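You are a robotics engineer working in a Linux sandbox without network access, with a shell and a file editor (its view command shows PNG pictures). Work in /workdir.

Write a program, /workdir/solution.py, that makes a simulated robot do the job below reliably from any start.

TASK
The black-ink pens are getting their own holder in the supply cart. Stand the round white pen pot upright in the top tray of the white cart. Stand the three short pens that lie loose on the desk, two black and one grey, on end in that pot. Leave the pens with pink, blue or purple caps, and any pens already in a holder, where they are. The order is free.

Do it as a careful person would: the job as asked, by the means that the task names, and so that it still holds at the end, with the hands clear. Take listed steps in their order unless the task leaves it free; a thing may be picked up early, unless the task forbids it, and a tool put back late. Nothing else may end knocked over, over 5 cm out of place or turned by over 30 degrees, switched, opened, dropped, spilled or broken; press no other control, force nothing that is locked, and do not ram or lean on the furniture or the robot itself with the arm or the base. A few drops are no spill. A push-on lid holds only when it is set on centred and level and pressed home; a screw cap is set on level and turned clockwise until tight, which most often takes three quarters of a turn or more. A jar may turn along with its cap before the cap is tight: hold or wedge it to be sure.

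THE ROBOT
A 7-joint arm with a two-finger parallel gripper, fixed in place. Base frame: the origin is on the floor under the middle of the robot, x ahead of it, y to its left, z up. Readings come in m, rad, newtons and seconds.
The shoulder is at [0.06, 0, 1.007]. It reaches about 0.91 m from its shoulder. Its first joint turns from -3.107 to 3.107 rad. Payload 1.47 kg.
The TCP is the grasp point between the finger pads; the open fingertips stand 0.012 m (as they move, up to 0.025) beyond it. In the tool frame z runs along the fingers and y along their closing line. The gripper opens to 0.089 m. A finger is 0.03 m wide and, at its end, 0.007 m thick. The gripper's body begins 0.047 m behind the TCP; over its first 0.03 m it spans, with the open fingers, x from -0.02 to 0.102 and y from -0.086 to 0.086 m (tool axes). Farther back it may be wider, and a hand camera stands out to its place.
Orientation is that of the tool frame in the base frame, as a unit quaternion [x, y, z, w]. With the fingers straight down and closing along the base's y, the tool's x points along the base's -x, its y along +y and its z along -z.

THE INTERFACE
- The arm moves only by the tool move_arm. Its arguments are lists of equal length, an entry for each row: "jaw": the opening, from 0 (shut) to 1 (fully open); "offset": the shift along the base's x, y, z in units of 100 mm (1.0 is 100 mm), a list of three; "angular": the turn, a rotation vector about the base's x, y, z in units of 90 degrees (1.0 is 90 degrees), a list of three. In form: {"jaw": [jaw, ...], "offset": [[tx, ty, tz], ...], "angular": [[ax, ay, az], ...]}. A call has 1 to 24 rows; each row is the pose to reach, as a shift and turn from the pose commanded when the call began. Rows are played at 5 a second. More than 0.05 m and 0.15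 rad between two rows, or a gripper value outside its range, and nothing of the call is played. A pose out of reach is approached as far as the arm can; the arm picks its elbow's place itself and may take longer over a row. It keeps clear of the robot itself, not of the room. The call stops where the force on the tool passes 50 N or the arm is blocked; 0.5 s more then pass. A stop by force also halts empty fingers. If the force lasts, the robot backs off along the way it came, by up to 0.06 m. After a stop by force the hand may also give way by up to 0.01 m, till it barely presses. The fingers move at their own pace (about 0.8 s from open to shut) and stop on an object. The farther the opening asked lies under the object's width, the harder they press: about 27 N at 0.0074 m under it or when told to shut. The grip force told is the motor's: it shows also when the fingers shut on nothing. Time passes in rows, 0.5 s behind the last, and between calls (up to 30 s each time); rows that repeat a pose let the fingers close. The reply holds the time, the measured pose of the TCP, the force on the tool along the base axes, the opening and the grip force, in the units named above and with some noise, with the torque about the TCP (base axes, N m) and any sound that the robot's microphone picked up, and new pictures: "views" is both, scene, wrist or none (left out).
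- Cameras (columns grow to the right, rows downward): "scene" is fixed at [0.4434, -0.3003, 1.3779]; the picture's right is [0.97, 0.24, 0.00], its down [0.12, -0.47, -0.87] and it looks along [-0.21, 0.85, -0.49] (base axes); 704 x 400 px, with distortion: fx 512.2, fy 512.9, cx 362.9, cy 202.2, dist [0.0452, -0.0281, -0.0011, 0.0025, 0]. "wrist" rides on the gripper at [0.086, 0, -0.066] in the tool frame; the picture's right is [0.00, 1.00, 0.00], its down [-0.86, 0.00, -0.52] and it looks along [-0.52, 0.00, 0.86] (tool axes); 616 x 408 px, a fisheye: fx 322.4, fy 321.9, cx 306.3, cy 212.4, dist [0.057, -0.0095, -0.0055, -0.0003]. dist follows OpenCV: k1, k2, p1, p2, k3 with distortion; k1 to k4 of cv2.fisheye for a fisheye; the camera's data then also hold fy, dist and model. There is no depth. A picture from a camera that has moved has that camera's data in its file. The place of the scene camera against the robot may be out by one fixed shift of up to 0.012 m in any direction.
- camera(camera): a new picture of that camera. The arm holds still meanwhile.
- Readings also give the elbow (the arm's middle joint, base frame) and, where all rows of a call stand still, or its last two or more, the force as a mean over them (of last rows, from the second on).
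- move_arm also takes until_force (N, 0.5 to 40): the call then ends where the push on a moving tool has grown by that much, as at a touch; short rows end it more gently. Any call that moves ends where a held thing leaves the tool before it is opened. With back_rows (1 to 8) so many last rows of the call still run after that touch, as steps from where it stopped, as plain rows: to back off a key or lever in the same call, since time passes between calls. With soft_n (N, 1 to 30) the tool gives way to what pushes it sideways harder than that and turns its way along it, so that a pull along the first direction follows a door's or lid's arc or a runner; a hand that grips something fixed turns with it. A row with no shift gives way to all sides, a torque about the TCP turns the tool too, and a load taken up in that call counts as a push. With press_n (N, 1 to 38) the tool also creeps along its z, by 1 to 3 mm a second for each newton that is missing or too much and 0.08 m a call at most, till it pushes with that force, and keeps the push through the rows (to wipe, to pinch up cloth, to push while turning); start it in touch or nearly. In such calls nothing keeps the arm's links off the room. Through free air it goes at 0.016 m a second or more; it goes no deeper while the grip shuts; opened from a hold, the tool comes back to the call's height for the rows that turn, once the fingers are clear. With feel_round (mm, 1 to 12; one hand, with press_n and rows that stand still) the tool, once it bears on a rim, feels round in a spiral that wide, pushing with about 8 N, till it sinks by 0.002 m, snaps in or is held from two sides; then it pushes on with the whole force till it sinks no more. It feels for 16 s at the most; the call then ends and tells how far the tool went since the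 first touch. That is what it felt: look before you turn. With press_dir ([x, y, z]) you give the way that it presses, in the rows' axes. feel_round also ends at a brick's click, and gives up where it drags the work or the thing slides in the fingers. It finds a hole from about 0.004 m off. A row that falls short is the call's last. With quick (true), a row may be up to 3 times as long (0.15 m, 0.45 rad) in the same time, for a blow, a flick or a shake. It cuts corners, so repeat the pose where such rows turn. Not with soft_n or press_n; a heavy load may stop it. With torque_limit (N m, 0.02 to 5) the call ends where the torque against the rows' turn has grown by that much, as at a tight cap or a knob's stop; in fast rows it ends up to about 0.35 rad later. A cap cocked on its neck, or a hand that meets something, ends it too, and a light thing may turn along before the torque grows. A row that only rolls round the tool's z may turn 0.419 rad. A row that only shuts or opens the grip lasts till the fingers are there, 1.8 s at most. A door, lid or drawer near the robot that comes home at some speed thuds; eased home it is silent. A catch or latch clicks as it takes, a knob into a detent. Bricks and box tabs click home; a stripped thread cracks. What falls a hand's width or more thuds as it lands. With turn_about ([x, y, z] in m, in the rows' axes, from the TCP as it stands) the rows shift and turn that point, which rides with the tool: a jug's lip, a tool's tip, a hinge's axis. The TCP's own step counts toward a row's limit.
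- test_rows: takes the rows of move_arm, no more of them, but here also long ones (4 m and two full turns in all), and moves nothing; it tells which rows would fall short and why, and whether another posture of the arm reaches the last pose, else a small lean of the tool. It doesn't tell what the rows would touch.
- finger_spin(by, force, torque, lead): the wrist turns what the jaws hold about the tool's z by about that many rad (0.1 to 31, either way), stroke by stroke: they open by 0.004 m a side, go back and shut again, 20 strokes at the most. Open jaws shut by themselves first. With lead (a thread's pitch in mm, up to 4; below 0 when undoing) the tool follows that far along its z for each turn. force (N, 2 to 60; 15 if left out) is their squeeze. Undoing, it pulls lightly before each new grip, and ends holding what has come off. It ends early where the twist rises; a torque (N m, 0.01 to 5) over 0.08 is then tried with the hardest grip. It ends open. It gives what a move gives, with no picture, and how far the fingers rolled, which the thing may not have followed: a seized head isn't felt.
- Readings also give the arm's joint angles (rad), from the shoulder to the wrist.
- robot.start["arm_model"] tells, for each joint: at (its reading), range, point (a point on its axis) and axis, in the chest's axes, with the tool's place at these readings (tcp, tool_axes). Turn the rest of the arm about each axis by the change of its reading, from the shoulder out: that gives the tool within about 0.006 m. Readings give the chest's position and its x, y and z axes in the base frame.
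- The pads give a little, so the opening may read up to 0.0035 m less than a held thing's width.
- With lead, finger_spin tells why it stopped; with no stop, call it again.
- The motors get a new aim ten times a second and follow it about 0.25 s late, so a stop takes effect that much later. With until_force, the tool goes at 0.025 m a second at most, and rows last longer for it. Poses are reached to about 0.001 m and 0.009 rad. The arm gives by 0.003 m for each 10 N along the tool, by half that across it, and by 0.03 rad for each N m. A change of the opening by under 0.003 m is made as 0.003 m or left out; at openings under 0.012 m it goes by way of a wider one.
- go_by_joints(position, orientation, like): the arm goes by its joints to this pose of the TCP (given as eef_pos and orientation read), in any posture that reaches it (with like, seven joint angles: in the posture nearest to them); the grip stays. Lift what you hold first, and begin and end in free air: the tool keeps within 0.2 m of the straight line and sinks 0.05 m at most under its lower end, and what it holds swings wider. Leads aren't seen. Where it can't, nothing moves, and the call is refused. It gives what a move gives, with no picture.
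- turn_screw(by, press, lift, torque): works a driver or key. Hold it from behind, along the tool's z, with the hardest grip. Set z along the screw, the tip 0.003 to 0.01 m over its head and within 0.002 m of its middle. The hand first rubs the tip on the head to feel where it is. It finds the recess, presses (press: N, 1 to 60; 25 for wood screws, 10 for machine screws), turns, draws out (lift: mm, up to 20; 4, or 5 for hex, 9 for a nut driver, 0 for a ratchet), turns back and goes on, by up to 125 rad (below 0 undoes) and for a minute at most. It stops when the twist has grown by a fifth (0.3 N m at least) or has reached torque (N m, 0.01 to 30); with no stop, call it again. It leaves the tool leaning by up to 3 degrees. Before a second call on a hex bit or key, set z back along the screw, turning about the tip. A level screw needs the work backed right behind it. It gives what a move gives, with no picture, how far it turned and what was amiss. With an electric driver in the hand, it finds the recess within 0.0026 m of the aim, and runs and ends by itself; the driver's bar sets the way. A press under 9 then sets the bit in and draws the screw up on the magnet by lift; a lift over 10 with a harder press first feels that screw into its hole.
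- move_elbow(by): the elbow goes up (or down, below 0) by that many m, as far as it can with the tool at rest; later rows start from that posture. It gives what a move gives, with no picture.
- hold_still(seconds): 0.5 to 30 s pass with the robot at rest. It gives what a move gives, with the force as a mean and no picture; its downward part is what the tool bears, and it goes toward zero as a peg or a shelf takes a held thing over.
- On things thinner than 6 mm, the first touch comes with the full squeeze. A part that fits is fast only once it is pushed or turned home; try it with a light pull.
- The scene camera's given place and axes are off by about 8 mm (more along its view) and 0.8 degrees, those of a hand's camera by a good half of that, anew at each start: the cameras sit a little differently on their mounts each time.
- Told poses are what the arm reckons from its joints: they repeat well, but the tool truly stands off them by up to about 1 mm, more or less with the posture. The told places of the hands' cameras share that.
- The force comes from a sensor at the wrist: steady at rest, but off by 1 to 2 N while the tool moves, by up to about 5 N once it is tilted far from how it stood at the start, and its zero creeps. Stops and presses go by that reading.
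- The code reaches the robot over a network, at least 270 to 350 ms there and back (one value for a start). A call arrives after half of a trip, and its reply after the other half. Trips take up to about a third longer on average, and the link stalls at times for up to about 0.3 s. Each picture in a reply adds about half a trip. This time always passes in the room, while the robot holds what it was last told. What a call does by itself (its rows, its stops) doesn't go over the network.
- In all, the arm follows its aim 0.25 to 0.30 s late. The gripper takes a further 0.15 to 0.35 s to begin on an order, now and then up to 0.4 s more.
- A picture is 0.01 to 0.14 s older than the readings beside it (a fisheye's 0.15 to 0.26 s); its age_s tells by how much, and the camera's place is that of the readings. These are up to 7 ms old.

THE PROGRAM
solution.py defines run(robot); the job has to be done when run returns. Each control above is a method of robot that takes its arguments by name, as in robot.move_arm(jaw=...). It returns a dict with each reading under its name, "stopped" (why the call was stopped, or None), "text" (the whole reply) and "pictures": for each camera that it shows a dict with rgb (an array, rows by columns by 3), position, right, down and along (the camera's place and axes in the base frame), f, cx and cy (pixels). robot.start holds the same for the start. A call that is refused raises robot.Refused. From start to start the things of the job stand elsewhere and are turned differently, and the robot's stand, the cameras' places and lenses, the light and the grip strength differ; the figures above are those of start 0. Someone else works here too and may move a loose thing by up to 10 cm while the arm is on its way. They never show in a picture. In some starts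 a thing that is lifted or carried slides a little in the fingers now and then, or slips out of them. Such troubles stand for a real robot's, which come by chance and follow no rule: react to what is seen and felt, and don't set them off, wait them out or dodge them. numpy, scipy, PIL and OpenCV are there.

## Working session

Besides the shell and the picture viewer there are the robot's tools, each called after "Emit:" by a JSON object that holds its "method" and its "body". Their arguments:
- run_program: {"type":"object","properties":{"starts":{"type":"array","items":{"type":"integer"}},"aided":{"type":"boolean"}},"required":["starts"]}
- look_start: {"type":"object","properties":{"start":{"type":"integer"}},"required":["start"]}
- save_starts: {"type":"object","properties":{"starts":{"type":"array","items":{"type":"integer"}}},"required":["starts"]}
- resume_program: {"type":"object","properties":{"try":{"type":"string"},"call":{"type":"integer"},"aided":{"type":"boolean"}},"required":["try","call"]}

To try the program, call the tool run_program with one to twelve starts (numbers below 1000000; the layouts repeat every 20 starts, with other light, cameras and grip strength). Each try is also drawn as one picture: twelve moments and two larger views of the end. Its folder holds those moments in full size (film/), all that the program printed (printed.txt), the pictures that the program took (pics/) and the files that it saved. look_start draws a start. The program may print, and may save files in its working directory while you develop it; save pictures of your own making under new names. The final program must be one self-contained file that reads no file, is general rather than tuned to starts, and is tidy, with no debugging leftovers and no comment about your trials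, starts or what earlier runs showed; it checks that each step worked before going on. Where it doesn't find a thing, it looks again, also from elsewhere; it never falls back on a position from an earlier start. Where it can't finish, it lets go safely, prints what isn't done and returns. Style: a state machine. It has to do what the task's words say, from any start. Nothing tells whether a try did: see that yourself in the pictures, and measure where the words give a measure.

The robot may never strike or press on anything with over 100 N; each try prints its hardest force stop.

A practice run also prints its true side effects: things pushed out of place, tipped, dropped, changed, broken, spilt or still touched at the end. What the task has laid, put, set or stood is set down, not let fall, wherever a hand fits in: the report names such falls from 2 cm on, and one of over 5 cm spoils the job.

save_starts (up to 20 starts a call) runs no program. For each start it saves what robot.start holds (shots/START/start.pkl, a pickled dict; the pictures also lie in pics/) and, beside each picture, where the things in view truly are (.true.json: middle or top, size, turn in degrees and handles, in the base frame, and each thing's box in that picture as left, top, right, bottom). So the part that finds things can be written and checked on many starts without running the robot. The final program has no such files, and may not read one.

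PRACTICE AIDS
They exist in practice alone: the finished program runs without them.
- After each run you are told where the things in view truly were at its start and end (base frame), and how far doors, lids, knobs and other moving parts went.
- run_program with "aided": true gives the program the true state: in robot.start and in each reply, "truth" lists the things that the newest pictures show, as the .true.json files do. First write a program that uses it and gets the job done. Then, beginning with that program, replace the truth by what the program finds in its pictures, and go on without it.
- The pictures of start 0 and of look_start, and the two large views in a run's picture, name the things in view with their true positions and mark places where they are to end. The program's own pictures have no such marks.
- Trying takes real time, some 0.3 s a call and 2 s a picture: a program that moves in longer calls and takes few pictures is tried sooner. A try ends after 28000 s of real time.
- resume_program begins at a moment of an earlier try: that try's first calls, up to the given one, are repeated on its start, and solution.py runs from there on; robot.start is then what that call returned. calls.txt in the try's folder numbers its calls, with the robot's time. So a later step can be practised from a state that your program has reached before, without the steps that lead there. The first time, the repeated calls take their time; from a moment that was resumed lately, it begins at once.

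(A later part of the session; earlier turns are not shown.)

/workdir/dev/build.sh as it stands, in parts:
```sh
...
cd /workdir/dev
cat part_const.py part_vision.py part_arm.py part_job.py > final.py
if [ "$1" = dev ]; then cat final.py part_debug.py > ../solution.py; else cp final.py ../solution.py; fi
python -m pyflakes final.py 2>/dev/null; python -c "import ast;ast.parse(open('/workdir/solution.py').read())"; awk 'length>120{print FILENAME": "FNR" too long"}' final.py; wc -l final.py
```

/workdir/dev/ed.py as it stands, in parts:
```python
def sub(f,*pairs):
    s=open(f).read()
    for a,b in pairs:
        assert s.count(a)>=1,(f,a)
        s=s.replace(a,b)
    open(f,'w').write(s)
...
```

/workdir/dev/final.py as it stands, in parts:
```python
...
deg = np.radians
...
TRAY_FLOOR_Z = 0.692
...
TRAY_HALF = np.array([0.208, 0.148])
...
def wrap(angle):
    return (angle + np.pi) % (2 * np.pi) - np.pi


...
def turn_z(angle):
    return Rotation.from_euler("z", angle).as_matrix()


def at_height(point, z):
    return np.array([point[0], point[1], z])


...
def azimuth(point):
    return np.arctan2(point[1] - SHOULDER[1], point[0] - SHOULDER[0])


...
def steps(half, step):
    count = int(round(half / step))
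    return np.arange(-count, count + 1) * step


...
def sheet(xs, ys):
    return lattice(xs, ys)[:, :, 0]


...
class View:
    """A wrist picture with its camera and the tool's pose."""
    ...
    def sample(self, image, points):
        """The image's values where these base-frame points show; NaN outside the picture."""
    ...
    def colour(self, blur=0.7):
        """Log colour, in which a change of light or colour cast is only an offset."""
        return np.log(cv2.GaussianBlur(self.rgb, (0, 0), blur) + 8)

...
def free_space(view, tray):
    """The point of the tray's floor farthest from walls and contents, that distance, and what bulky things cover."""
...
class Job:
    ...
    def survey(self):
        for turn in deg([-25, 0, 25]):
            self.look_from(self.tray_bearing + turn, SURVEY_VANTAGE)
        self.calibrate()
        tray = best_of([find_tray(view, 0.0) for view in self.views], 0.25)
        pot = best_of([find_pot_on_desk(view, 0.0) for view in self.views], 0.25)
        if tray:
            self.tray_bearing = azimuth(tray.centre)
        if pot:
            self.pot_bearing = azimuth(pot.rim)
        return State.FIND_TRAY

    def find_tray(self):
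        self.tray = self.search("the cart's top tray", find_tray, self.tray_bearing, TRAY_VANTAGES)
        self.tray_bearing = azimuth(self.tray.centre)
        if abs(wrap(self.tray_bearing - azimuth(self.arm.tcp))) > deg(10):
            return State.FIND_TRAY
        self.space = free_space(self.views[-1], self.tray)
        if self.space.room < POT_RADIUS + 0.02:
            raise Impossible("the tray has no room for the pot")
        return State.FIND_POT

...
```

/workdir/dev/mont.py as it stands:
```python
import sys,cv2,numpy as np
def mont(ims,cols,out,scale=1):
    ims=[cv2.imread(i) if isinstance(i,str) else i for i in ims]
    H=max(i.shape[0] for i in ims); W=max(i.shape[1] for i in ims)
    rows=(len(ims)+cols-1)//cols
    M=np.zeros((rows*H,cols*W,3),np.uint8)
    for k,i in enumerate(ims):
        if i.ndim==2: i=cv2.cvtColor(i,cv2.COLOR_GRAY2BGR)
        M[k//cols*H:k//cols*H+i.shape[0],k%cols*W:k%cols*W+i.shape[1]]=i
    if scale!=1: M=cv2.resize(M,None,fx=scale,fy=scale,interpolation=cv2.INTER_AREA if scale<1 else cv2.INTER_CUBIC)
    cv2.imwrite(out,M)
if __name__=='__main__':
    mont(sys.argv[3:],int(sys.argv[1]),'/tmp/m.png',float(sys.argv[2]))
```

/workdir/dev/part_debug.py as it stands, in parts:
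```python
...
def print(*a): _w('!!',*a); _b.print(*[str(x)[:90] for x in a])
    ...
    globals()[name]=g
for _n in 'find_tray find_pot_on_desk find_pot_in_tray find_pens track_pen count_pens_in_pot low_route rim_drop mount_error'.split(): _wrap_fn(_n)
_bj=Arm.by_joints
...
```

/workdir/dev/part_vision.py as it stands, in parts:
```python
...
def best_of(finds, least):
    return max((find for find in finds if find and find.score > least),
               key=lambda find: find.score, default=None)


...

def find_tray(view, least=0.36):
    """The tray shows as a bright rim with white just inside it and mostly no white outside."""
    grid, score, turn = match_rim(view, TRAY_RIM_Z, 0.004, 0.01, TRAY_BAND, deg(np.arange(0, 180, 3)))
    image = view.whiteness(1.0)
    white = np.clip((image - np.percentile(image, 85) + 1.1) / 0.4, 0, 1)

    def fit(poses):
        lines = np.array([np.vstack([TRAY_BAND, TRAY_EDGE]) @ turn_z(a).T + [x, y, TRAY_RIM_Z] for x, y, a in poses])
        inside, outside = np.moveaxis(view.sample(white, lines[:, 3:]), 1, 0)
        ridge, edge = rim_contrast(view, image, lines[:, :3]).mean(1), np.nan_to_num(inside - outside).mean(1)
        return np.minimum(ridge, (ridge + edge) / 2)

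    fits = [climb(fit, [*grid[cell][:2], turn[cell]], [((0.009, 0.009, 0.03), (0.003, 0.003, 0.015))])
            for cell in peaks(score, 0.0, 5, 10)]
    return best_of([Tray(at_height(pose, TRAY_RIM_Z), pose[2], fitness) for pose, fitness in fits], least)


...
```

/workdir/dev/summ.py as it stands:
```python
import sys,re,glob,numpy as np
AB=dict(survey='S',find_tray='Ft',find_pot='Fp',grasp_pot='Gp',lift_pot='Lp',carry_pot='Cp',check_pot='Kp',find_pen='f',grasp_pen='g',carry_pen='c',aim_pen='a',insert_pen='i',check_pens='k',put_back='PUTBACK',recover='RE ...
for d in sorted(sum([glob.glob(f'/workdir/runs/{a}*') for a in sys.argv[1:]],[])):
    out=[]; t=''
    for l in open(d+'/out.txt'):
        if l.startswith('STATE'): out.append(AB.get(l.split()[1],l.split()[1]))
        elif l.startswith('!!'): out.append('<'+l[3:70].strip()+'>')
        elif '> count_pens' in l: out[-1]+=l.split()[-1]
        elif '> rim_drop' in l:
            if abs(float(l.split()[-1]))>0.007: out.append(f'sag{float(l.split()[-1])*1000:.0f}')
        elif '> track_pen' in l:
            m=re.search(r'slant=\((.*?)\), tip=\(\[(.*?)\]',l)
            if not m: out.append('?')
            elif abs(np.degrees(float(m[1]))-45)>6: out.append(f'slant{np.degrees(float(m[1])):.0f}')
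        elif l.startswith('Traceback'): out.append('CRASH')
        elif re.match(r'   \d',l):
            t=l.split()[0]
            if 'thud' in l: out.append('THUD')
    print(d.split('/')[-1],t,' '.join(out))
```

View /workdir/runs/024_start119/film.png

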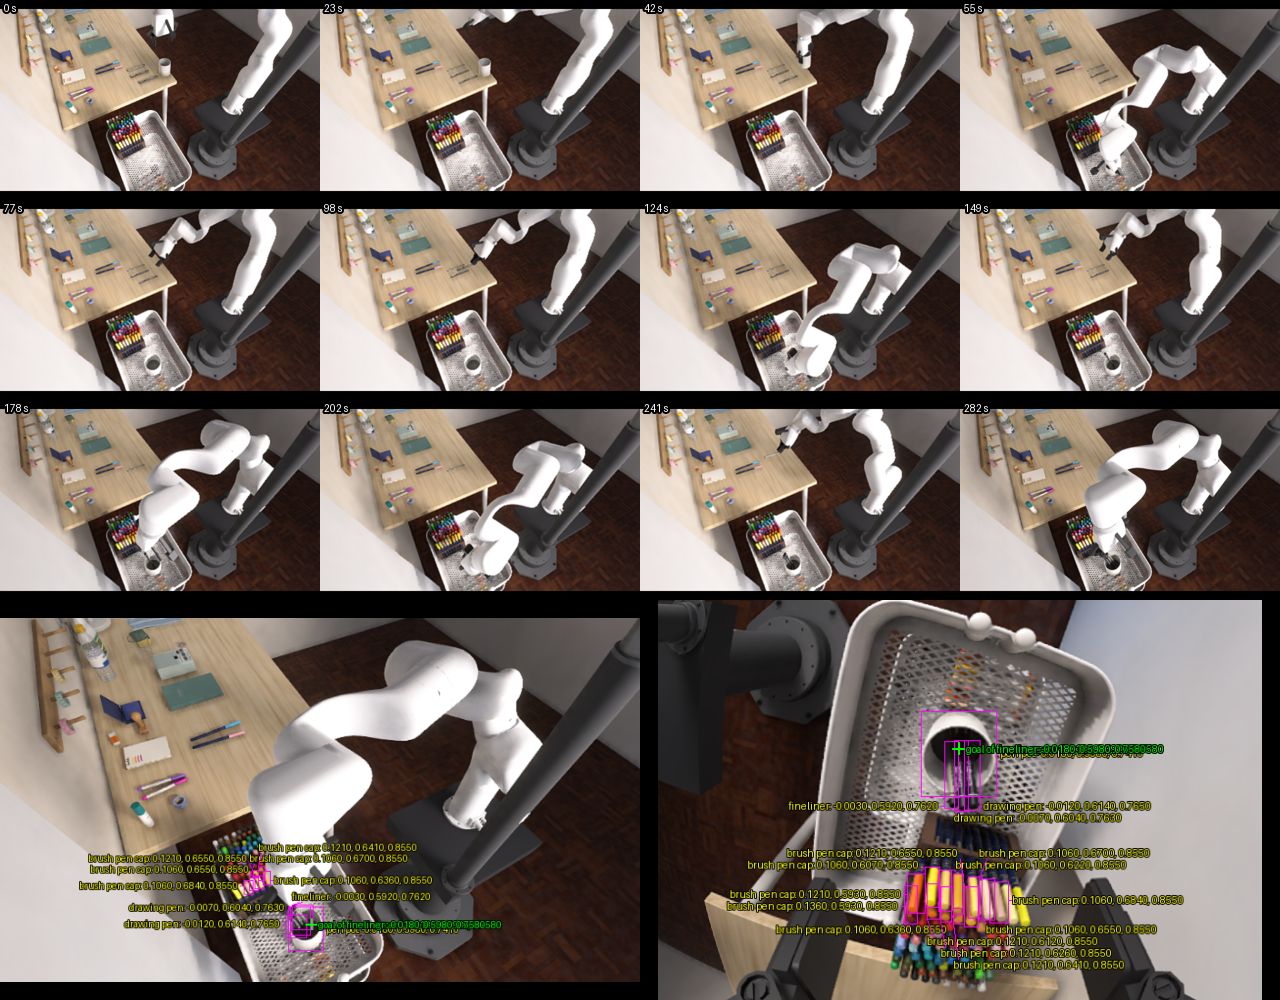

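```bash
cd /workdir/dev; python summ.py 024
```

```text
024_start100 315.5 S Ft Fp Gp Gp Lp sag26 <The pot slid in the fingers; taking it anew.> PUTBACK Gp Lp Cp Kp f g c a slant38 i slant38 k1 f g c a i k2 f g c a i k3 <The pot stands in the top tray with the three pens in it.>
024_start101 283.9 S Ft Fp Gp Lp Cp Kp f g c a i k1 f g c a slant39 i k2 f g c a slant38 i slant38 k3 <The pot stands in the top tray with the three pens in it.>
024_start102 279.4 S Ft Fp Gp Lp Cp Kp f g c a i k1 f g c a i k2 f g c a i k3 <The pot stands in the top tray with the three pens in it.>
024_start103 274.1 S Ft Fp Gp Lp Cp Kp f g c a i k1 f g c a i k3 f g c a i k3 <The pot stands in the top tray with the three pens in it.>
024_start104 276.1 S Ft Fp Gp Lp Cp Kp f g c a i k1 f g c a i k2 f g c a i k3 <The pot stands in the top tray with the three pens in it.>
024_start105 280.2 S Ft Fp Gp Lp Cp Kp f g c a i k1 f g c a i k2 f g c a i k3 <The pot stands in the top tray with the three pens in it.>
024_start106 279.0 S Ft Fp Gp Lp Cp Kp f g c a i k1 f g c a i k2 f g c a ? i slant32 k3 <The pot stands in the top tray with the three pens in it.>
024_start107 272.9 S Ft Fp Gp Lp Cp Kp f g c a i k1 f g c a i k2 f g c a i k3 <The pot stands in the top tray with the three pens in it.>
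024_start108 283.5 S Ft Fp Gp Lp Cp Kp f g c a i k1 f g c a i k2 f g c a i k3 <The pot stands in the top tray with the three pens in it.>
024_start109 283.9 S Ft Fp Gp Lp Cp Kp f g c a i k1 f g c a i k2 f g c a i k3 <The pot stands in the top tray with the three pens in it.>
024_start110 281.6 S Ft Fp Gp Lp Cp Kp f g c a i k1 f g c a i k2 f g c a i k3 <The pot stands in the top tray with the three pens in it.>
024_start119 281.6 S Ft Fp Gp Lp Cp Kp f g c a i k1 f g c a i k2 f g c a i k3 <The pot stands in the top tray with the three pens in it.>
```

```bash
cd /workdir/dev; python - <<'E'
from ed import *
sub('part_vision.py',('def find_tray(view, least=0.36):','def find_top_tray(view, least=0.36):'))
sub('part_job.py',('best_of([find_tray(view, 0.0)','best_of([find_top_tray(view, 0.0)'),('top tray", find_tray, self','top tray", find_top_tray, self'))
sub('part_debug.py',("'find_tray find_pot_on_desk","'find_top_tray find_pot_on_desk"))
E
./build.sh; cmp final.py ../solution.py; grep -n -i -E 'open\(|pickle|debug|truth|trial|aided|TODO' ../solution.py; python - <<'E'
import re,collections
s=open('/workdir/solution.py').read()
w=collections.Counter(re.findall(r'[A-Za-z_]\w*',s))
names=set(re.findall(r'def (\w+)',s))|set(re.findall(r'^([A-Z_]+) =',s,re.M))|set(re.findall(r'self\.(\w+)',s))
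print([n for n in names if w[n]<2])
E
```

```text
1020 final.py
113:        trials = best + lattice(*map(steps, halves, sizes)).reshape(-1, 3)
114:        scores = np.concatenate([score(batch) for batch in np.array_split(trials, len(trials) // 400 + 1)])
115:        best = trials[scores.argmax()]
['insert_pen', 'grasp_pot', 'grasp_pen', 'lift_pot', 'find_pen', 'find_tray', 'carry_pot', 'check_pens', 'survey', 'recover', 'carry_pen', 'find_pot', 'check_pot', 'aim_pen']
```

Emit:
{"method": "run_program", "body": {"starts": [111,112,113,114,115,116,117,118,220,223,225,239]}}

```text
start 111: the program ran to its end; ended at 278 s after 111 calls; force stops 0; side effects: none; picture: runs/025_start111/film.png
truly, at the start (base frame, m): pen pot middle [0.572, 0.635, 0.809], turned -142.0 degrees; cart top tray top [0.05, 0.65, 0.692], turned 0.0 degrees; drawing pen middle [0.5, 0.412, 0.766], turned 0.0 degrees; drawing pen middle [0.58, 0.442, 0.766], turned 0.0 degrees; fineliner middle [0.65, 0.439, 0.765], turned 0.0 degrees; drawing pen cap middle [0.5, 0.468, 0.766], turned 0.0 degrees; drawing pen cap middle [0.58, 0.498, 0.766], turned 0.0 degrees
truly, at the end (base frame, m): pen pot middle [-0.022, 0.644, 0.741], turned -104.0 degrees; cart top tray top [0.05, 0.65, 0.692], turned 0.0 degrees; drawing pen middle [-0.011, 0.649, 0.763], turned 123.0 degrees; drawing pen middle [-0.009, 0.662, 0.768], turned 120.0 degrees; fineliner middle [-0.007, 0.637, 0.762], turned 95.0 degrees; brush pen cap middle [0.106, 0.657, 0.855], turned -58.0 degrees; brush pen cap middle [0.106, 0.672, 0.855], turned -57.0 degrees; brush pen cap middle [0.121, 0.643, 0.855], turned -75.0 degrees; brush pen cap middle [0.106, 0.686, 0.855], turned -84.0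 degrees; brush pen cap middle [0.121, 0.662, 0.855], turned 18.0 degrees; brush pen cap middle [0.121, 0.676, 0.855], turned 0.0 degrees; brush pen cap middle [0.136, 0.643, 0.855], turned -105.0 degrees; brush pen cap middle [0.106, 0.705, 0.855], turned -104.0 degrees; brush pen cap middle [0.121, 0.691, 0.855], turned -125.0 degrees; brush pen cap middle [0.141, 0.657, 0.855], turned -9.0 degrees; brush pen cap middle [0.136, 0.672, 0.855], turned -37.0 degrees
The pot stands in the top tray with the three pens in it.

start 112: the program ran to its end; ended at 279 s after 110 calls; force stops 0; side effects: none; picture: runs/025_start112/film.png
truly, at the start (base frame, m): pen pot middle [0.481, 0.608, 0.809], turned -34.0 degrees; cart top tray top [0.05, 0.65, 0.692], turned 0.0 degrees; drawing pen middle [0.5, 0.412, 0.766], turned 0.0 degrees; drawing pen middle [0.58, 0.442, 0.766], turned 0.0 degrees; fineliner middle [0.65, 0.439, 0.765], turned 0.0 degrees
truly, at the end (base frame, m): pen pot middle [-0.021, 0.63, 0.741], turned 11.0 degrees; drawing pen middle [-0.009, 0.631, 0.763], turned 118.0 degrees; drawing pen middle [-0.006, 0.644, 0.767], turned 111.0 degrees; fineliner middle [-0.001, 0.621, 0.766], turned 89.0 degrees; brush pen cap middle [0.106, 0.657, 0.855], turned -58.0 degrees; brush pen cap middle [0.106, 0.672, 0.855], turned -57.0 degrees; brush pen cap middle [0.121, 0.643, 0.855], turned -75.0 degrees; brush pen cap middle [0.106, 0.686, 0.855], turned -84.0 degrees; brush pen cap middle [0.121, 0.662, 0.855], turned 18.0 degrees; brush pen cap middle [0.121, 0.676, 0.855], turned 0.0 degrees; brush pen cap middle [0.136, 0.643, 0.855], turned -105.0 degrees; brush pen cap middle [0.106, 0.705, 0.855], turned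 -104.0 degrees; brush pen cap middle [0.121, 0.691, 0.855], turned -125.0 degrees; brush pen cap middle [0.141, 0.657, 0.855], turned -9.0 degrees; brush pen cap middle [0.136, 0.672, 0.855], turned -37.0 degrees; brush pen cap middle [0.106, 0.72, 0.855], turned -125.0 degrees
CARRY_POT: stopped in row 21: the held thing left the tool; the commanded pose is now the measured one
The pot stands in the top tray with the three pens in it.

start 113: the program ran to its end; ended at 279 s after 112 calls; force stops 0; side effects: none; picture: runs/025_start113/film.png
truly, at the start (base frame, m): pen pot middle [0.707, 0.161, 0.809], turned -99.0 degrees; cart top tray top [0.354, 0.424, 0.692], turned -45.0 degrees; drawing pen middle [0.503, -0.062, 0.766], turned -45.0 degrees; drawing pen middle [0.581, -0.098, 0.766], turned -45.0 degrees; fineliner middle [0.629, -0.149, 0.765], turned -45.0 degrees; brush pen cap middle [0.475, 0.293, 0.855], turned -30.0 degrees; brush pen cap middle [0.495, 0.293, 0.855], turned 35.0 degrees; brush pen cap middle [0.464, 0.303, 0.855], turned -95.0 degrees; brush pen cap middle [0.485, 0.303, 0.855], turned -68.0 degrees; brush pen cap middle [0.454, 0.313, 0.855], turned -40.0 degrees; brush pen cap middle [0.505, 0.303, 0.855], turned -174.0 degrees; brush pen cap middle [0.475, 0.313, 0.855], turned 40.0 degrees; brush pen cap middle [0.444, 0.324, 0.855], turned -95.0 degrees; brush pen cap middle [0.498, 0.317, 0.855], turned 155.0 degrees; brush pen cap middle [0.485, 0.324, 0.855], turned -40.0 degrees; brush pen cap middle [0.468, 0.327, 0.855], turned -117.0 degrees
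truly, at the end (base frame, m): pen pot middle [0.31, 0.466, 0.741], turned -47.0 degrees; drawing pen middle [0.331, 0.472, 0.768], turned 92.0 degrees; drawing pen middle [0.319, 0.452, 0.764], turned 50.0 degrees; fineliner middle [0.32, 0.463, 0.761], turned 63.0 degrees; brush pen cap middle [0.398, 0.39, 0.855], turned -103.0 degrees; brush pen cap middle [0.409, 0.4, 0.855], turned -102.0 degrees; brush pen cap middle [0.419, 0.41, 0.855], turned -129.0 degrees; brush pen cap middle [0.398, 0.369, 0.855], turned -120.0 degrees; brush pen cap middle [0.432, 0.424, 0.855], turned -149.0 degrees; brush pen cap middle [0.412, 0.383, 0.855], turned -27.0 degrees; brush pen cap middle [0.422, 0.393, 0.855], turned -45.0 degrees; brush pen cap middle [0.443, 0.434, 0.855], turned -170.0 degrees; brush pen cap middle [0.433, 0.403, 0.855], turned -170.0 degrees; brush pen cap middle [0.443, 0.413, 0.855], turned 39.0 degrees; brush pen cap middle [0.409, 0.359, 0.855], turned -150.0 degrees; brush pen cap middle [0.453, 0.444, 0.855], turned -141.0 degrees
CARRY_POT: stopped in row 6: the held thing left the tool; the commanded pose is now the measured one
The pot stands in the top tray with the three pens in it.

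start 114: the program ran to its end; ended at 288 s after 113 calls; force stops 0; side effects: none; picture: runs/025_start114/film.png
truly, at the start (base frame, m): pen pot middle [0.785, 0.074, 0.809], turned 135.0 degrees; cart top tray top [0.353, 0.424, 0.692], turned -45.0 degrees; drawing pen middle [0.503, -0.062, 0.766], turned -45.0 degrees; drawing pen middle [0.581, -0.097, 0.766], turned -45.0 degrees; fineliner middle [0.629, -0.149, 0.765], turned -45.0 degrees; drawing pen cap middle [0.543, -0.022, 0.766], turned -45.0 degrees
truly, at the end (base frame, m): pen pot middle [0.308, 0.468, 0.741], turned -169.0 degrees; cart top tray top [0.353, 0.424, 0.692], turned -45.0 degrees; drawing pen middle [0.327, 0.463, 0.768], turned 83.0 degrees; drawing pen middle [0.324, 0.476, 0.765], turned 79.0 degrees; fineliner middle [0.321, 0.451, 0.766], turned 56.0 degrees; brush pen cap middle [0.398, 0.39, 0.855], turned -103.0 degrees; brush pen cap middle [0.408, 0.4, 0.855], turned -102.0 degrees; brush pen cap middle [0.419, 0.41, 0.855], turned -129.0 degrees; brush pen cap middle [0.398, 0.369, 0.855], turned -120.0 degrees; brush pen cap middle [0.432, 0.424, 0.855], turned -149.0 degrees; brush pen cap middle [0.412, 0.383, 0.855], turned -27.0 degrees; brush pen cap middle [0.422, 0.393, 0.855], turned -45.0 degrees; brush pen cap middle [0.442, 0.434, 0.855], turned -170.0 degrees; brush pen cap middle [0.432, 0.403, 0.855], turned -170.0 degrees; brush pen cap middle [0.443, 0.413, 0.855], turned 39.0 degrees; brush pen cap middle [0.409, 0.359, 0.855], turned -150.0 degrees
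The pot stands in the top tray with the three pens in it.

start 115: the program ran to its end; ended at 279 s after 111 calls; force stops 0; side effects: none; picture: runs/025_start115/film.png
truly, at the start (base frame, m): pen pot middle [0.561, 0.595, 0.809], turned 160.0 degrees; cart top tray top [0.0, 0.65, 0.692], turned 0.0 degrees; drawing pen middle [0.45, 0.412, 0.766], turned 0.0 degrees; drawing pen middle [0.53, 0.442, 0.766], turned 0.0 degrees; fineliner middle [0.6, 0.439, 0.765], turned 0.0 degrees; brush pen cap middle [0.071, 0.643, 0.855], turned -75.0 degrees; brush pen cap middle [0.056, 0.657, 0.855], turned -58.0 degrees; brush pen cap middle [0.086, 0.643, 0.855], turned -105.0 degrees; brush pen cap middle [0.1, 0.643, 0.855], turned -35.0 degrees; brush pen cap middle [0.071, 0.662, 0.855], turned 18.0 degrees; brush pen cap middle [0.056, 0.672, 0.855], turned -57.0 degrees; brush pen cap middle [0.091, 0.657, 0.855], turned -9.0 degrees; brush pen cap middle [0.115, 0.643, 0.855], turned 5.0 degrees; brush pen cap middle [0.071, 0.676, 0.855], turned 0.0 degrees; brush pen cap middle [0.105, 0.657, 0.855], turned -160.0 degrees; brush pen cap middle [0.086, 0.672, 0.855], turned -37.0 degrees
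truly, at the end (base frame, m): pen pot middle [-0.069, 0.647, 0.741], turned -149.0 degrees; cart top tray top [0.0, 0.65, 0.692], turned 0.0 degrees; drawing pen middle [-0.053, 0.657, 0.767], turned 130.0 degrees; drawing pen middle [-0.061, 0.668, 0.768], turned 126.0 degrees; fineliner middle [-0.055, 0.643, 0.762], turned 70.0 degrees; brush pen cap middle [0.056, 0.657, 0.855], turned -58.0 degrees; brush pen cap middle [0.071, 0.643, 0.855], turned -75.0 degrees; brush pen cap middle [0.056, 0.672, 0.855], turned -57.0 degrees; brush pen cap middle [0.071, 0.662, 0.855], turned 18.0 degrees; brush pen cap middle [0.056, 0.686, 0.855], turned -84.0 degrees; brush pen cap middle [0.086, 0.643, 0.855], turned -105.0 degrees; brush pen cap middle [0.071, 0.676, 0.855], turned 0.0 degrees; brush pen cap middle [0.056, 0.705, 0.855], turned -104.0 degrees; brush pen cap middle [0.071, 0.691, 0.855], turned -125.0 degrees; brush pen cap middle [0.091, 0.657, 0.855], turned -9.0 degrees; brush pen cap middle [0.086, 0.672, 0.855], turned -37.0 degrees
The pot stands in the top tray with the three pens in it.

start 116: the program ran to its end; ended at 278 s after 110 calls; force stops 0; side effects: none; picture: runs/025_start116/film.png
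truly, at the start (base frame, m): pen pot middle [0.4, 0.6, 0.809], turned -15.0 degrees; cart top tray top [0.0, 0.65, 0.692], turned 0.0 degrees; drawing pen middle [0.45, 0.412, 0.766], turned 0.0 degrees; drawing pen middle [0.53, 0.442, 0.766], turned 0.0 degrees; fineliner middle [0.6, 0.439, 0.765], turned 0.0 degrees; drawing pen cap middle [0.45, 0.468, 0.766], turned 0.0 degrees; drawing pen cap middle [0.53, 0.498, 0.766], turned 0.0 degrees; fineliner cap middle [0.6, 0.493, 0.766], turned 0.0 degrees; brush pen cap middle [0.178, 0.643, 0.855], turned 15.0 degrees; brush pen cap middle [0.193, 0.657, 0.855], turned 80.0 degrees; brush pen cap middle [0.164, 0.643, 0.855], turned -50.0 degrees; brush pen cap middle [0.178, 0.657, 0.855], turned -23.0 degrees; brush pen cap middle [0.193, 0.672, 0.855], turned -129.0 degrees; brush pen cap middle [0.149, 0.643, 0.855], turned 5.0 degrees; brush pen cap middle [0.164, 0.657, 0.855], turned 85.0 degrees; brush pen cap middle [0.193, 0.686, 0.855], turned 39.0 degrees
truly, at the end (base frame, m): pen pot middle [-0.069, 0.649, 0.741], turned 24.0 degrees; drawing pen middle [-0.059, 0.668, 0.768], turned 128.0 degrees; drawing pen middle [-0.058, 0.655, 0.763], turned 122.0 degrees; fineliner middle [-0.052, 0.643, 0.762], turned 103.0 degrees; brush pen cap middle [0.056, 0.657, 0.855], turned -58.0 degrees; brush pen cap middle [0.071, 0.643, 0.855], turned -75.0 degrees; brush pen cap middle [0.056, 0.672, 0.855], turned -57.0 degrees; brush pen cap middle [0.071, 0.662, 0.855], turned 18.0 degrees; brush pen cap middle [0.056, 0.686, 0.855], turned -84.0 degrees; brush pen cap middle [0.086, 0.643, 0.855], turned -105.0 degrees; brush pen cap middle [0.071, 0.676, 0.855], turned 0.0 degrees; brush pen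 cap middle [0.056, 0.705, 0.855], turned -104.0 degrees; brush pen cap middle [0.071, 0.691, 0.855], turned -125.0 degrees; brush pen cap middle [0.091, 0.657, 0.855], turned -9.0 degrees; brush pen cap middle [0.086, 0.672, 0.855], turned -37.0 degrees; brush pen cap middle [0.1, 0.643, 0.855], turned -35.0 degrees
The pot stands in the top tray with the three pens in it.

start 117: the program ran to its end; ended at 288 s after 111 calls; force stops 0; side effects: none; picture: runs/025_start117/film.png
truly, at the start (base frame, m): pen pot middle [0.575, 0.254, 0.809], turned 62.0 degrees; cart top tray top [0.05, 0.6, 0.692], turned 0.0 degrees; drawing pen middle [0.5, 0.362, 0.766], turned 0.0 degrees; drawing pen middle [0.58, 0.392, 0.766], turned 0.0 degrees; fineliner middle [0.65, 0.389, 0.765], turned 0.0 degrees; brush pen cap middle [0.228, 0.593, 0.855], turned 15.0 degrees; brush pen cap middle [0.214, 0.593, 0.855], turned -50.0 degrees; brush pen cap middle [0.199, 0.593, 0.855], turned 5.0 degrees; brush pen cap middle [0.243, 0.607, 0.855], turned 80.0 degrees; brush pen cap middle [0.228, 0.607, 0.855], turned -23.0 degrees; brush pen cap middle [0.185, 0.593, 0.855], turned -50.0 degrees; brush pen cap middle [0.214, 0.607, 0.855], turned 85.0 degrees; brush pen cap middle [0.165, 0.593, 0.855], turned 5.0 degrees; brush pen cap middle [0.243, 0.622, 0.855], turned -129.0 degrees; brush pen cap middle [0.199, 0.612, 0.855], turned -72.0 degrees; brush pen cap middle [0.185, 0.607, 0.855], turned -70.0 degrees
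truly, at the end (base frame, m): pen pot middle [-0.02, 0.597, 0.741], turned 134.0 degrees; cart top tray top [0.05, 0.6, 0.692], turned 0.0 degrees; drawing pen middle [-0.007, 0.596, 0.763], turned 136.0 degrees; drawing pen middle [-0.009, 0.609, 0.764], turned 132.0 degrees; fineliner middle [0.0, 0.585, 0.767], turned 101.0 degrees; brush pen cap middle [0.106, 0.607, 0.855], turned -58.0 degrees; brush pen cap middle [0.106, 0.622, 0.855], turned -57.0 degrees; brush pen cap middle [0.106, 0.636, 0.855], turned -84.0 degrees; brush pen cap middle [0.106, 0.655, 0.855], turned -104.0 degrees; brush pen cap middle [0.121, 0.593, 0.855], turned -75.0 degrees; brush pen cap middle [0.121, 0.612, 0.855], turned 18.0 degrees; brush pen cap middle [0.121, 0.626, 0.855], turned 0.0 degrees; brush pen cap middle [0.106, 0.67, 0.855], turned -125.0 degrees; brush pen cap middle [0.121, 0.641, 0.855], turned -125.0 degrees; brush pen cap middle [0.121, 0.655, 0.855], turned 84.0 degrees; brush pen cap middle [0.106, 0.684, 0.855], turned -96.0 degrees
The pot stands in the top tray with the three pens in it.

start 118: the program ran to its end; ended at 295 s after 112 calls; force stops 0; side effects: none; picture: runs/025_start118/film.png
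truly, at the start (base frame, m): pen pot middle [0.67, 0.179, 0.809], turned 12.0 degrees; cart top tray top [0.389, 0.46, 0.692], turned -45.0 degrees; drawing pen middle [0.539, -0.027, 0.766], turned -45.0 degrees; drawing pen middle [0.617, -0.062, 0.766], turned -45.0 degrees; fineliner middle [0.664, -0.113, 0.765], turned -45.0 degrees; brush pen cap middle [0.51, 0.328, 0.855], turned -30.0 degrees; brush pen cap middle [0.499, 0.339, 0.855], turned -95.0 degrees; brush pen cap middle [0.489, 0.349, 0.855], turned -40.0 degrees; brush pen cap middle [0.531, 0.328, 0.855], turned 35.0 degrees; brush pen cap middle [0.479, 0.359, 0.855], turned -95.0 degrees; brush pen cap middle [0.52, 0.339, 0.855], turned -68.0 degrees; brush pen cap middle [0.51, 0.349, 0.855], turned 40.0 degrees; brush pen cap middle [0.465, 0.373, 0.855], turned -40.0 degrees; brush pen cap middle [0.541, 0.338, 0.855], turned -174.0 degrees; brush pen cap middle [0.503, 0.363, 0.855], turned -117.0 degrees; brush pen cap middle [0.489, 0.37, 0.855], turned -115.0 degrees
truly, at the end (base frame, m): pen pot middle [0.351, 0.497, 0.741], turned 53.0 degrees; cart top tray top [0.389, 0.46, 0.692], turned -45.0 degrees; drawing pen middle [0.367, 0.501, 0.764], turned 100.0 degrees; drawing pen middle [0.362, 0.491, 0.763], turned 76.0 degrees; fineliner middle [0.362, 0.477, 0.766], turned 67.0 degrees; brush pen cap middle [0.434, 0.425, 0.855], turned -103.0 degrees; brush pen cap middle [0.444, 0.435, 0.855], turned -102.0 degrees; brush pen cap middle [0.454, 0.446, 0.855], turned -129.0 degrees; brush pen cap middle [0.468, 0.459, 0.855], turned -149.0 degrees; brush pen cap middle [0.434, 0.404, 0.855], turned -120.0 degrees; brush pen cap middle [0.447, 0.418, 0.855], turned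 -27.0 degrees; brush pen cap middle [0.458, 0.428, 0.855], turned -45.0 degrees; brush pen cap middle [0.478, 0.469, 0.855], turned -170.0 degrees; brush pen cap middle [0.468, 0.439, 0.855], turned -170.0 degrees; brush pen cap middle [0.478, 0.449, 0.855], turned 39.0 degrees; brush pen cap middle [0.488, 0.48, 0.855], turned -141.0 degrees
The pot stands in the top tray with the three pens in it.

start 220: the program ran to its end; ended at 310 s after 123 calls; force stops 0; side effects: none; picture: runs/025_start220/film.png
truly, at the start (base frame, m): pen pot middle [0.491, 0.637, 0.809], turned -87.0 degrees; cart top tray top [0.0, 0.6, 0.692], turned 0.0 degrees; drawing pen middle [0.45, 0.362, 0.766], turned 0.0 degrees; drawing pen middle [0.53, 0.392, 0.766], turned 0.0 degrees; fineliner middle [0.6, 0.389, 0.765], turned 0.0 degrees
truly, at the end (base frame, m): pen pot middle [-0.064, 0.6, 0.741], turned -45.0 degrees; drawing pen middle [-0.049, 0.613, 0.767], turned 132.0 degrees; drawing pen middle [-0.051, 0.598, 0.763], turned 129.0 degrees; fineliner middle [-0.048, 0.586, 0.764], turned 116.0 degrees; brush pen cap middle [0.056, 0.607, 0.855], turned -58.0 degrees; brush pen cap middle [0.056, 0.622, 0.855], turned -57.0 degrees; brush pen cap middle [0.056, 0.636, 0.855], turned -84.0 degrees; brush pen cap middle [0.071, 0.593, 0.855], turned -75.0 degrees; brush pen cap middle [0.071, 0.612, 0.855], turned 18.0 degrees; brush pen cap middle [0.056, 0.655, 0.855], turned -104.0 degrees; brush pen cap middle [0.071, 0.626, 0.855], turned 0.0 degrees; brush pen cap middle [0.056, 0.67, 0.855], turned -125.0 degrees; brush pen cap middle [0.071, 0.641, 0.855], turned -125.0 degrees; brush pen cap middle [0.086, 0.593, 0.855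], turned -105.0 degrees; brush pen cap middle [0.071, 0.655, 0.855], turned 84.0 degrees; brush pen cap middle [0.056, 0.684, 0.855], turned -96.0 degrees
LIFT_POT: stopped in row 8: the held thing left the tool; the commanded pose is now the measured one
The pot stands in the top tray with the three pens in it.

start 223: the program ran to its end; ended at 283 s after 111 calls; force stops 0; side effects: none; picture: runs/025_start223/film.png
truly, at the start (base frame, m): pen pot middle [0.786, 0.083, 0.809], turned -180.0 degrees; cart top tray top [0.389, 0.46, 0.692], turned -45.0 degrees; drawing pen middle [0.539, -0.027, 0.766], turned -45.0 degrees; drawing pen middle [0.617, -0.062, 0.766], turned -45.0 degrees; fineliner middle [0.664, -0.113, 0.765], turned -45.0 degrees
truly, at the end (base frame, m): pen pot middle [0.34, 0.506, 0.741], turned -125.0 degrees; cart top tray top [0.389, 0.46, 0.692], turned -45.0 degrees; drawing pen middle [0.351, 0.501, 0.763], turned 88.0 degrees; drawing pen middle [0.355, 0.511, 0.764], turned 116.0 degrees; fineliner middle [0.351, 0.487, 0.766], turned 60.0 degrees; brush pen cap middle [0.434, 0.425, 0.855], turned -103.0 degrees; brush pen cap middle [0.444, 0.435, 0.855], turned -102.0 degrees; brush pen cap middle [0.454, 0.446, 0.855], turned -129.0 degrees; brush pen cap middle [0.468, 0.459, 0.855], turned -149.0 degrees; brush pen cap middle [0.434, 0.404, 0.855], turned -120.0 degrees; brush pen cap middle [0.447, 0.418, 0.855], turned -27.0 degrees; brush pen cap middle [0.458, 0.428, 0.855], turned -45.0 degrees; brush pen cap middle [0.478, 0.469, 0.855], turned -170.0 degrees; brush pen cap middle [0.468, 0.439, 0.855], turned -170.0 degrees; brush pen cap middle [0.478, 0.449, 0.855], turned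 39.0 degrees; brush pen cap middle [0.488, 0.48, 0.855], turned -141.0 degrees
The pot stands in the top tray with the three pens in it.

start 225: the program ran to its end; ended at 278 s after 111 calls; force stops 0; side effects: none; picture: runs/025_start225/film.png
truly, at the start (base frame, m): pen pot middle [0.588, 0.635, 0.809], turned -178.0 degrees; cart top tray top [0.05, 0.65, 0.692], turned 0.0 degrees; drawing pen middle [0.5, 0.412, 0.766], turned 0.0 degrees; drawing pen middle [0.58, 0.442, 0.766], turned 0.0 degrees; fineliner middle [0.65, 0.439, 0.765], turned 0.0 degrees
truly, at the end (base frame, m): pen pot middle [0.002, 0.679, 0.741], turned -133.0 degrees; cart top tray top [0.05, 0.65, 0.692], turned 0.0 degrees; drawing pen middle [0.014, 0.682, 0.763], turned 120.0 degrees; drawing pen middle [0.01, 0.693, 0.764], turned 149.0 degrees; fineliner middle [0.024, 0.673, 0.766], turned 93.0 degrees; brush pen cap middle [0.106, 0.657, 0.855], turned -58.0 degrees; brush pen cap middle [0.106, 0.672, 0.855], turned -57.0 degrees; brush pen cap middle [0.121, 0.643, 0.855], turned -75.0 degrees; brush pen cap middle [0.121, 0.662, 0.855], turned 18.0 degrees; brush pen cap middle [0.106, 0.686, 0.855], turned -84.0 degrees; brush pen cap middle [0.136, 0.643, 0.855], turned -105.0 degrees; brush pen cap middle [0.121, 0.676, 0.855], turned 0.0 degrees; brush pen cap middle [0.106, 0.705, 0.855], turned -104.0 degrees; brush pen cap middle [0.121, 0.691, 0.855], turned -125.0 degrees; brush pen cap middle [0.141, 0.657, 0.855], turned -9.0 degrees; brush pen cap middle [0.136, 0.672, 0.855], turned -37.0 degrees
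The pot stands in the top tray with the three pens in it.

start 239: the program ran to its end; ended at 281 s after 111 calls; force stops 0; side effects: none; picture: runs/025_start239/film.png
truly, at the start (base frame, m): pen pot middle [0.508, 0.237, 0.809], turned 87.0 degrees; cart top tray top [0.05, 0.6, 0.692], turned 0.0 degrees; drawing pen middle [0.5, 0.362, 0.766], turned 0.0 degrees; drawing pen middle [0.58, 0.392, 0.766], turned 0.0 degrees; fineliner middle [0.65, 0.389, 0.765], turned 0.0 degrees
truly, at the end (base frame, m): pen pot middle [-0.016, 0.596, 0.741], turned 156.0 degrees; drawing pen middle [-0.005, 0.602, 0.763], turned 128.0 degrees; drawing pen middle [-0.005, 0.617, 0.769], turned 123.0 degrees; fineliner middle [0.005, 0.594, 0.766], turned 98.0 degrees; brush pen cap middle [0.106, 0.607, 0.855], turned -58.0 degrees; brush pen cap middle [0.106, 0.622, 0.855], turned -57.0 degrees; brush pen cap middle [0.106, 0.636, 0.855], turned -84.0 degrees; brush pen cap middle [0.106, 0.655, 0.855], turned -104.0 degrees; brush pen cap middle [0.121, 0.593, 0.855], turned -75.0 degrees; brush pen cap middle [0.121, 0.612, 0.855], turned 18.0 degrees; brush pen cap middle [0.121, 0.626, 0.855], turned 0.0 degrees; brush pen cap middle [0.106, 0.67, 0.855], turned -125.0 degrees; brush pen cap middle [0.121, 0.641, 0.855], turned -125.0 degrees; brush pen cap middle [0.121, 0.655, 0.855], turned 84.0 degrees; brush pen cap middle [0.106, 0.684, 0.855], turned -96.0 degrees; brush pen cap middle [0.136, 0.593, 0.855], turned -105.0 degrees
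The pot stands in the top tray with the three pens in it.
```

```bash
cd /workdir/runs; for s in 112 113 220 225; do echo == $s; sed -n 10,30p 025_start$s/calls.txt | cut -c1-170; done; ls 025_start225/pics | head -30; head -c 600 025_start225/pics/$(ls 025_start225/pics | grep wrist.json | sed -n 5p)
```

```text
== 112
10 26.5 s move_arm
11 30.3 s move_arm
12 31.4 s move_arm
13 33.5 s move_arm
14 37.8 s move_arm
15 39.7 s move_arm
16 42.4 s move_arm
17 43.5 s move_arm
18 48.8 s move_arm
19 49.9 s move_arm
20 52.1 s move_arm
21 53.6 s move_arm
22 55.7 s move_arm
23 57.2 s move_arm
24 59.2 s go_by_joints
25 60.3 s move_arm
26 62.1 s move_arm
27 64.6 s go_by_joints
28 65.7 s move_arm
29 72.2 s go_by_joints
30 73.9 s move_arm
== 113
10 27.3 s move_arm
11 30.8 s move_arm
12 31.8 s move_arm
13 33.9 s move_arm
14 38.1 s move_arm
15 40.0 s move_arm
16 42.4 s move_arm
17 43.4 s move_arm
18 49.2 s move_arm
19 51.5 s move_arm
20 52.5 s move_arm
21 54.5 s move_arm
22 56.7 s move_arm
23 58.9 s move_arm
24 60.3 s move_arm
25 62.4 s go_by_joints
26 63.4 s move_arm
27 65.4 s move_arm
28 68.6 s go_by_joints
29 70.4 s move_arm
30 76.9 s go_by_joints
== 220
10 29.5 s move_arm
11 33.6 s move_arm
12 34.7 s move_arm
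13 36.8 s move_arm
14 41.0 s move_arm
15 43.0 s move_arm
16 45.3 s move_arm
17 46.4 s move_arm
18 48.5 s move_arm
19 50.0 s move_arm
20 52.7 s move_arm
21 54.2 s move_arm
22 56.0 s go_by_joints
23 57.0 s move_arm
24 61.4 s move_arm
25 62.5 s move_arm
26 64.6 s move_arm
27 68.9 s move_arm
28 70.8 s move_arm
29 73.3 s move_arm
30 74.4 s move_arm
== 225
10 24.6 s move_arm
11 28.9 s move_arm
12 30.0 s move_arm
13 31.9 s move_arm
14 36.1 s move_arm
15 38.0 s move_arm
16 40.5 s move_arm
17 41.6 s move_arm
18 47.6 s move_arm
19 48.9 s move_arm
20 51.0 s move_arm
21 54.0 s move_arm
22 56.3 s move_arm
23 58.0 s move_arm
24 60.3 s move_arm
25 61.4 s move_arm
26 63.7 s move_arm
27 65.8 s move_arm
28 67.5 s go_by_joints
29 68.5 s move_arm
30 74.3 s go_by_joints
000_scene.json
000_scene.png
000_wrist.json
000_wrist.png
002_wrist.json
002_wrist.png
005_wrist.json
005_wrist.png
007_wrist.json
007_wrist.png
010_wrist.json
010_wrist.png
012_wrist.json
012_wrist.png
015_wrist.json
015_wrist.png
022_wrist.json
022_wrist.png
034_wrist.json
034_wrist.png
039_wrist.json
039_wrist.png
043_wrist.json
043_wrist.png
052_wrist.json
052_wrist.png
059_wrist.json
059_wrist.png
062_wrist.json
062_wrist.png
{"position": [0.0452, 0.5316, 1.2056], "right": [0.9995, 0.0322, -0.0044], "down": [0.0318, -0.9972, -0.0689], "along": [-0.0065, 0.0688, -0.9976], "f": 322.4, "cx": 306.3, "cy": 212.4, "fy": 321.9, "dist": [0.057, -0.0095, -0.0055, -0.0003], "model": "fisheye", "age_s": 0.223}
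```

```bash
cd /workdir/dev; python - <<'E'
import cv2,glob,json
from mont import mont
ims=[]
for s,ks in ((225,(3,5,6,7)),(112,(6,7,8)),(113,(6,7))):
    fs=sorted(glob.glob(f'/workdir/runs/025_start{s}/pics/*wrist.png'))
    for k in ks:
        k+=1 if s==225 and k==3 else 0
        im=cv2.imread(fs[k]); j=json.load(open(fs[k][:-3]+'json')); print(s,fs[k][-14:],j['position'])
        cv2.putText(im,f'{s} {fs[k][-13:-10]}',(5,20),0,0.7,(0,255,0),2); ims.append(im)
mont(ims,3,'/tmp/m.png',0.7)
E
```

```text
225 /010_wrist.png [0.0452, 0.5316, 1.2056]
225 /012_wrist.png [0.4543, 0.4789, 1.2085]
225 /015_wrist.png [0.5929, 0.6459, 1.0028]
225 /022_wrist.png [0.6159, 0.6679, 1.0088]
112 /017_wrist.png [0.4952, 0.6351, 0.995]
112 /023_wrist.png [0.5229, 0.6714, 0.9786]
112 /027_wrist.png [-0.0379, 0.7192, 0.9779]
113 /016_wrist.png [0.7389, 0.1736, 0.996]
113 /022_wrist.png [0.7917, 0.1837, 0.9665]
```

View /tmp/m.png

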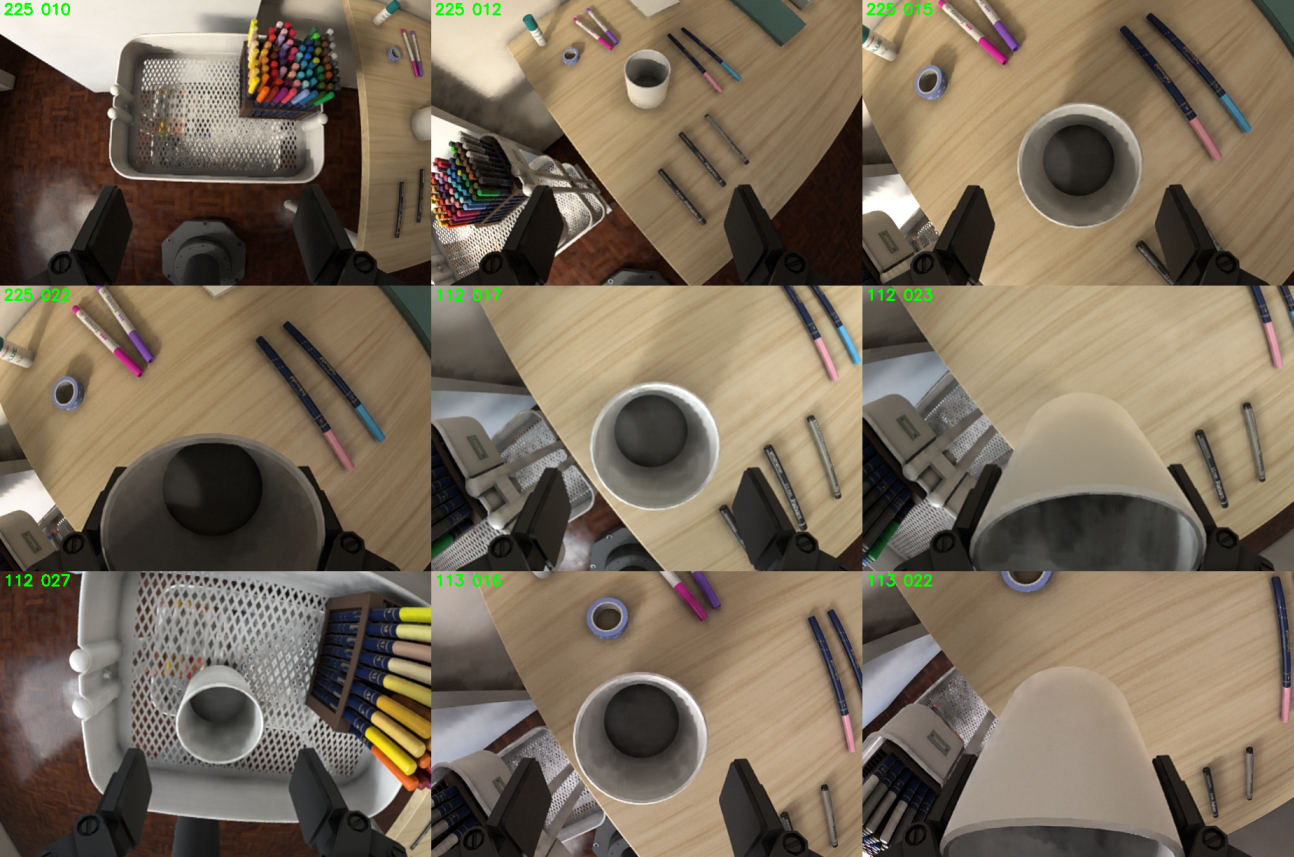

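```bash
cd /workdir/dev; cat > t23.py <<'E'
import pickle,glob,sys,json,numpy as np,cv2
from final import *
from mont import mont
def load(f):
    j=json.load(open(f[:-3]+'json')); j['rgb']=cv2.imread(f)[...,::-1]
    return View(j,np.zeros(3),np.eye(3),np.zeros(3))
V=[]
for d in sorted(glob.glob('/workdir/runs/025_*')):
    fs=sorted(glob.glob(d+'/pics/*wrist.png'))[4:8]
    for f in fs:
        v=load(f); t=find_top_tray(v)
        if t and abs(wrap(azimuth(t.centre)-azimuth(v.origin)))<deg(12): V.append((d.split('start')[1],v,t)); break
for d in sorted(glob.glob('/workdir/runs/019_*')+glob.glob('/workdir/runs/02[1-4]_*')):
    L=pickle.load(open(d+'/log.pkl','rb'))
    e=[e for e in L if e['tag']=='find_tray'][-1]; r=e['read']
    v=View(e['pic'],np.array(r['eef_pos']),Rotation.from_quat(r['orientation']).as_matrix(),L[-1]['err'])
    t=find_top_tray(v)
    if t: V.append((d.split('start')[1],v,t))
pickle.dump(V,open('/tmp/trays.pkl','wb'))
for n,v,t in V:
    s=free_space(v,t); print(n,((s.spot-t.centre)@turn_z(t.angle))[:2].round(3),round(s.room,3),end=' | ')
E
python t23.py
```

```text
111 [-0.066  0.   ] 0.124 | 112 [-0.069 -0.001] 0.123 | 113 [ 0.052 -0.   ] 0.132 | 114 [ 0.062 -0.001] 0.128 | 115 [-0.066 -0.   ] 0.124 | 116 [-0.069 -0.001] 0.123 | 117 [-0.069 -0.001] 0.12 | 118 [ 0.064 -0.001] 0.124 | 220 [-0.069 -0.001] 0.121 | 223 [0.065 0.001] 0.124 | 225 [-0.041  0.033] 0.096 | 239 [-0.067 -0.001] 0.124 | 40 [-0.062  0.001] 0.128 | 41 [-0.056 -0.   ] 0.132 | 42 [0.065 0.001] 0.124 | 44 [-0.056 -0.   ] 0.132 | 45 [-0.069 -0.001] 0.12 | 46 [-0.062  0.   ] 0.128 | 47 [-0.065 -0.001] 0.124 | 48 [-0.072 -0.   ] 0.12 | 49 [-0.052  0.   ] 0.132 | 50 [-0.067 -0.002] 0.124 | 51 [-0.065 -0.001] 0.124 | 1008 [-0.069 -0.001] 0.121 | 1009 [-0.058 -0.   ] 0.132 | 1012 [-0.035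  0.014] 0.095 | 1014 [0.067 0.001] 0.124 | 1017 [-0.065  0.   ] 0.124 | 52 [-0.069 -0.001] 0.121 | 53 [0.07 0.  ] 0.12 | 55 [-0.066 -0.001] 0.124 | 56 [-0.069 -0.001] 0.121 | 58 [0.058 0.   ] 0.132 | 59 [-0.035  0.012] 0.1 | 63 [0.056 0.   ] 0.132 | 1008 [-0.067 -0.002] 0.124 | 11 [-0.065 -0.001] 0.124 | 12 [-0.066 -0.001] 0.124 | 14 [0.069 0.001] 0.122 | 27 [-0.067 -0.002] 0.124 | 31 [-0.066 -0.001] 0.124 | 40 [-0.067 -0.001] 0.124 | 41 [-0.065 -0.   ] 0.124 | 49 [-0.065  0.   ] 0.124 | 50 [-0.069 -0.001] 0.122 | 52 [-0.069 -0.001] 0.12 | 55 [-0.067 -0.002] 0.124 | 60 [-0.064  0.014] 0.116 | 61 [-0.064  0.   ] 0.124 | 62 [ 0.067 -0.013] 0.116 | 64 [-0.069 -0.   ] 0.12 | 65 [-0.066 -0.   ] 0.124 | 66 [-0.063 -0.001] 0.128 | 73 [ 0.063 -0.001] 0.128 | 74 [ 0.06 -0.  ] 0.132 | 77 [-0.066 -0.001] 0.124 | 78 [ 0.032 -0.036] 0.095 | 79 [-0.067 -0.002] 0.124 | 83 [0.065 0.   ] 0.124 | 100 [-0.066  0.   ] 0.124 | 101 [-0.064  0.   ] 0.128 | 102 [0.069 0.001] 0.121 | 103 [0.069 0.001] 0.12 | 104 [-0.063  0.001] 0.128 | 105 [-0.069 -0.001] 0.122 | 106 [-0.069 -0.001] 0.122 | 107 [-0.067 -0.001] 0.124 | 108 [-0.069 -0.001] 0.122 | 109 [-0.069  0.   ] 0.12 | 110 [-0.069 -0.001] 0.122 | 119 [-0.063 -0.001] 0.128 | 
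```

```bash
cd /workdir/dev; cat > t24.py <<'E'
import pickle,numpy as np,cv2,sys
from final import *
from mont import mont
V=pickle.load(open('/tmp/trays.pkl','rb'))
ims=[]
seen=set()
for n,v,tray in V:
    if n not in ('225','1012','59','78','60','62','111','113') or n in seen: continue
    seen.add(n)
    cell=0.004
    grid = sheet(*(steps(half - 0.02, cell) for half in TRAY_HALF)) @ turn_z(tray.angle).T
    grid += at_height(tray.centre, TRAY_FLOOR_Z)
    white = ndimage.grey_closing(np.nan_to_num(v.sample(v.colour().min(2), grid)), 5)
    bare = ndimage.binary_opening(white > np.percentile(white, 70) - 0.7, iterations=2)
    taken = ndimage.binary_opening(~bare, iterations=2)
    top=np.nan_to_num(v.sample(v.rgb,grid)).astype(np.uint8)[...,::-1].copy()
    edge=taken&~ndimage.binary_erosion(taken); top[edge]=(0,255,0)
    w=cv2.applyColorMap(np.clip((white-np.percentile(white,70)+2)*100,0,255).astype(np.uint8),cv2.COLORMAP_JET)
    for im in (top,w):
        im=cv2.resize(im[::-1],None,fx=3,fy=3,interpolation=cv2.INTER_NEAREST)
        cv2.putText(im,n,(5,15),0,0.5,(0,0,255),1); ims.append(im)
mont(ims,4,'/tmp/m.png',1.0)
E
python t24.py
```

```text
(no output)
```

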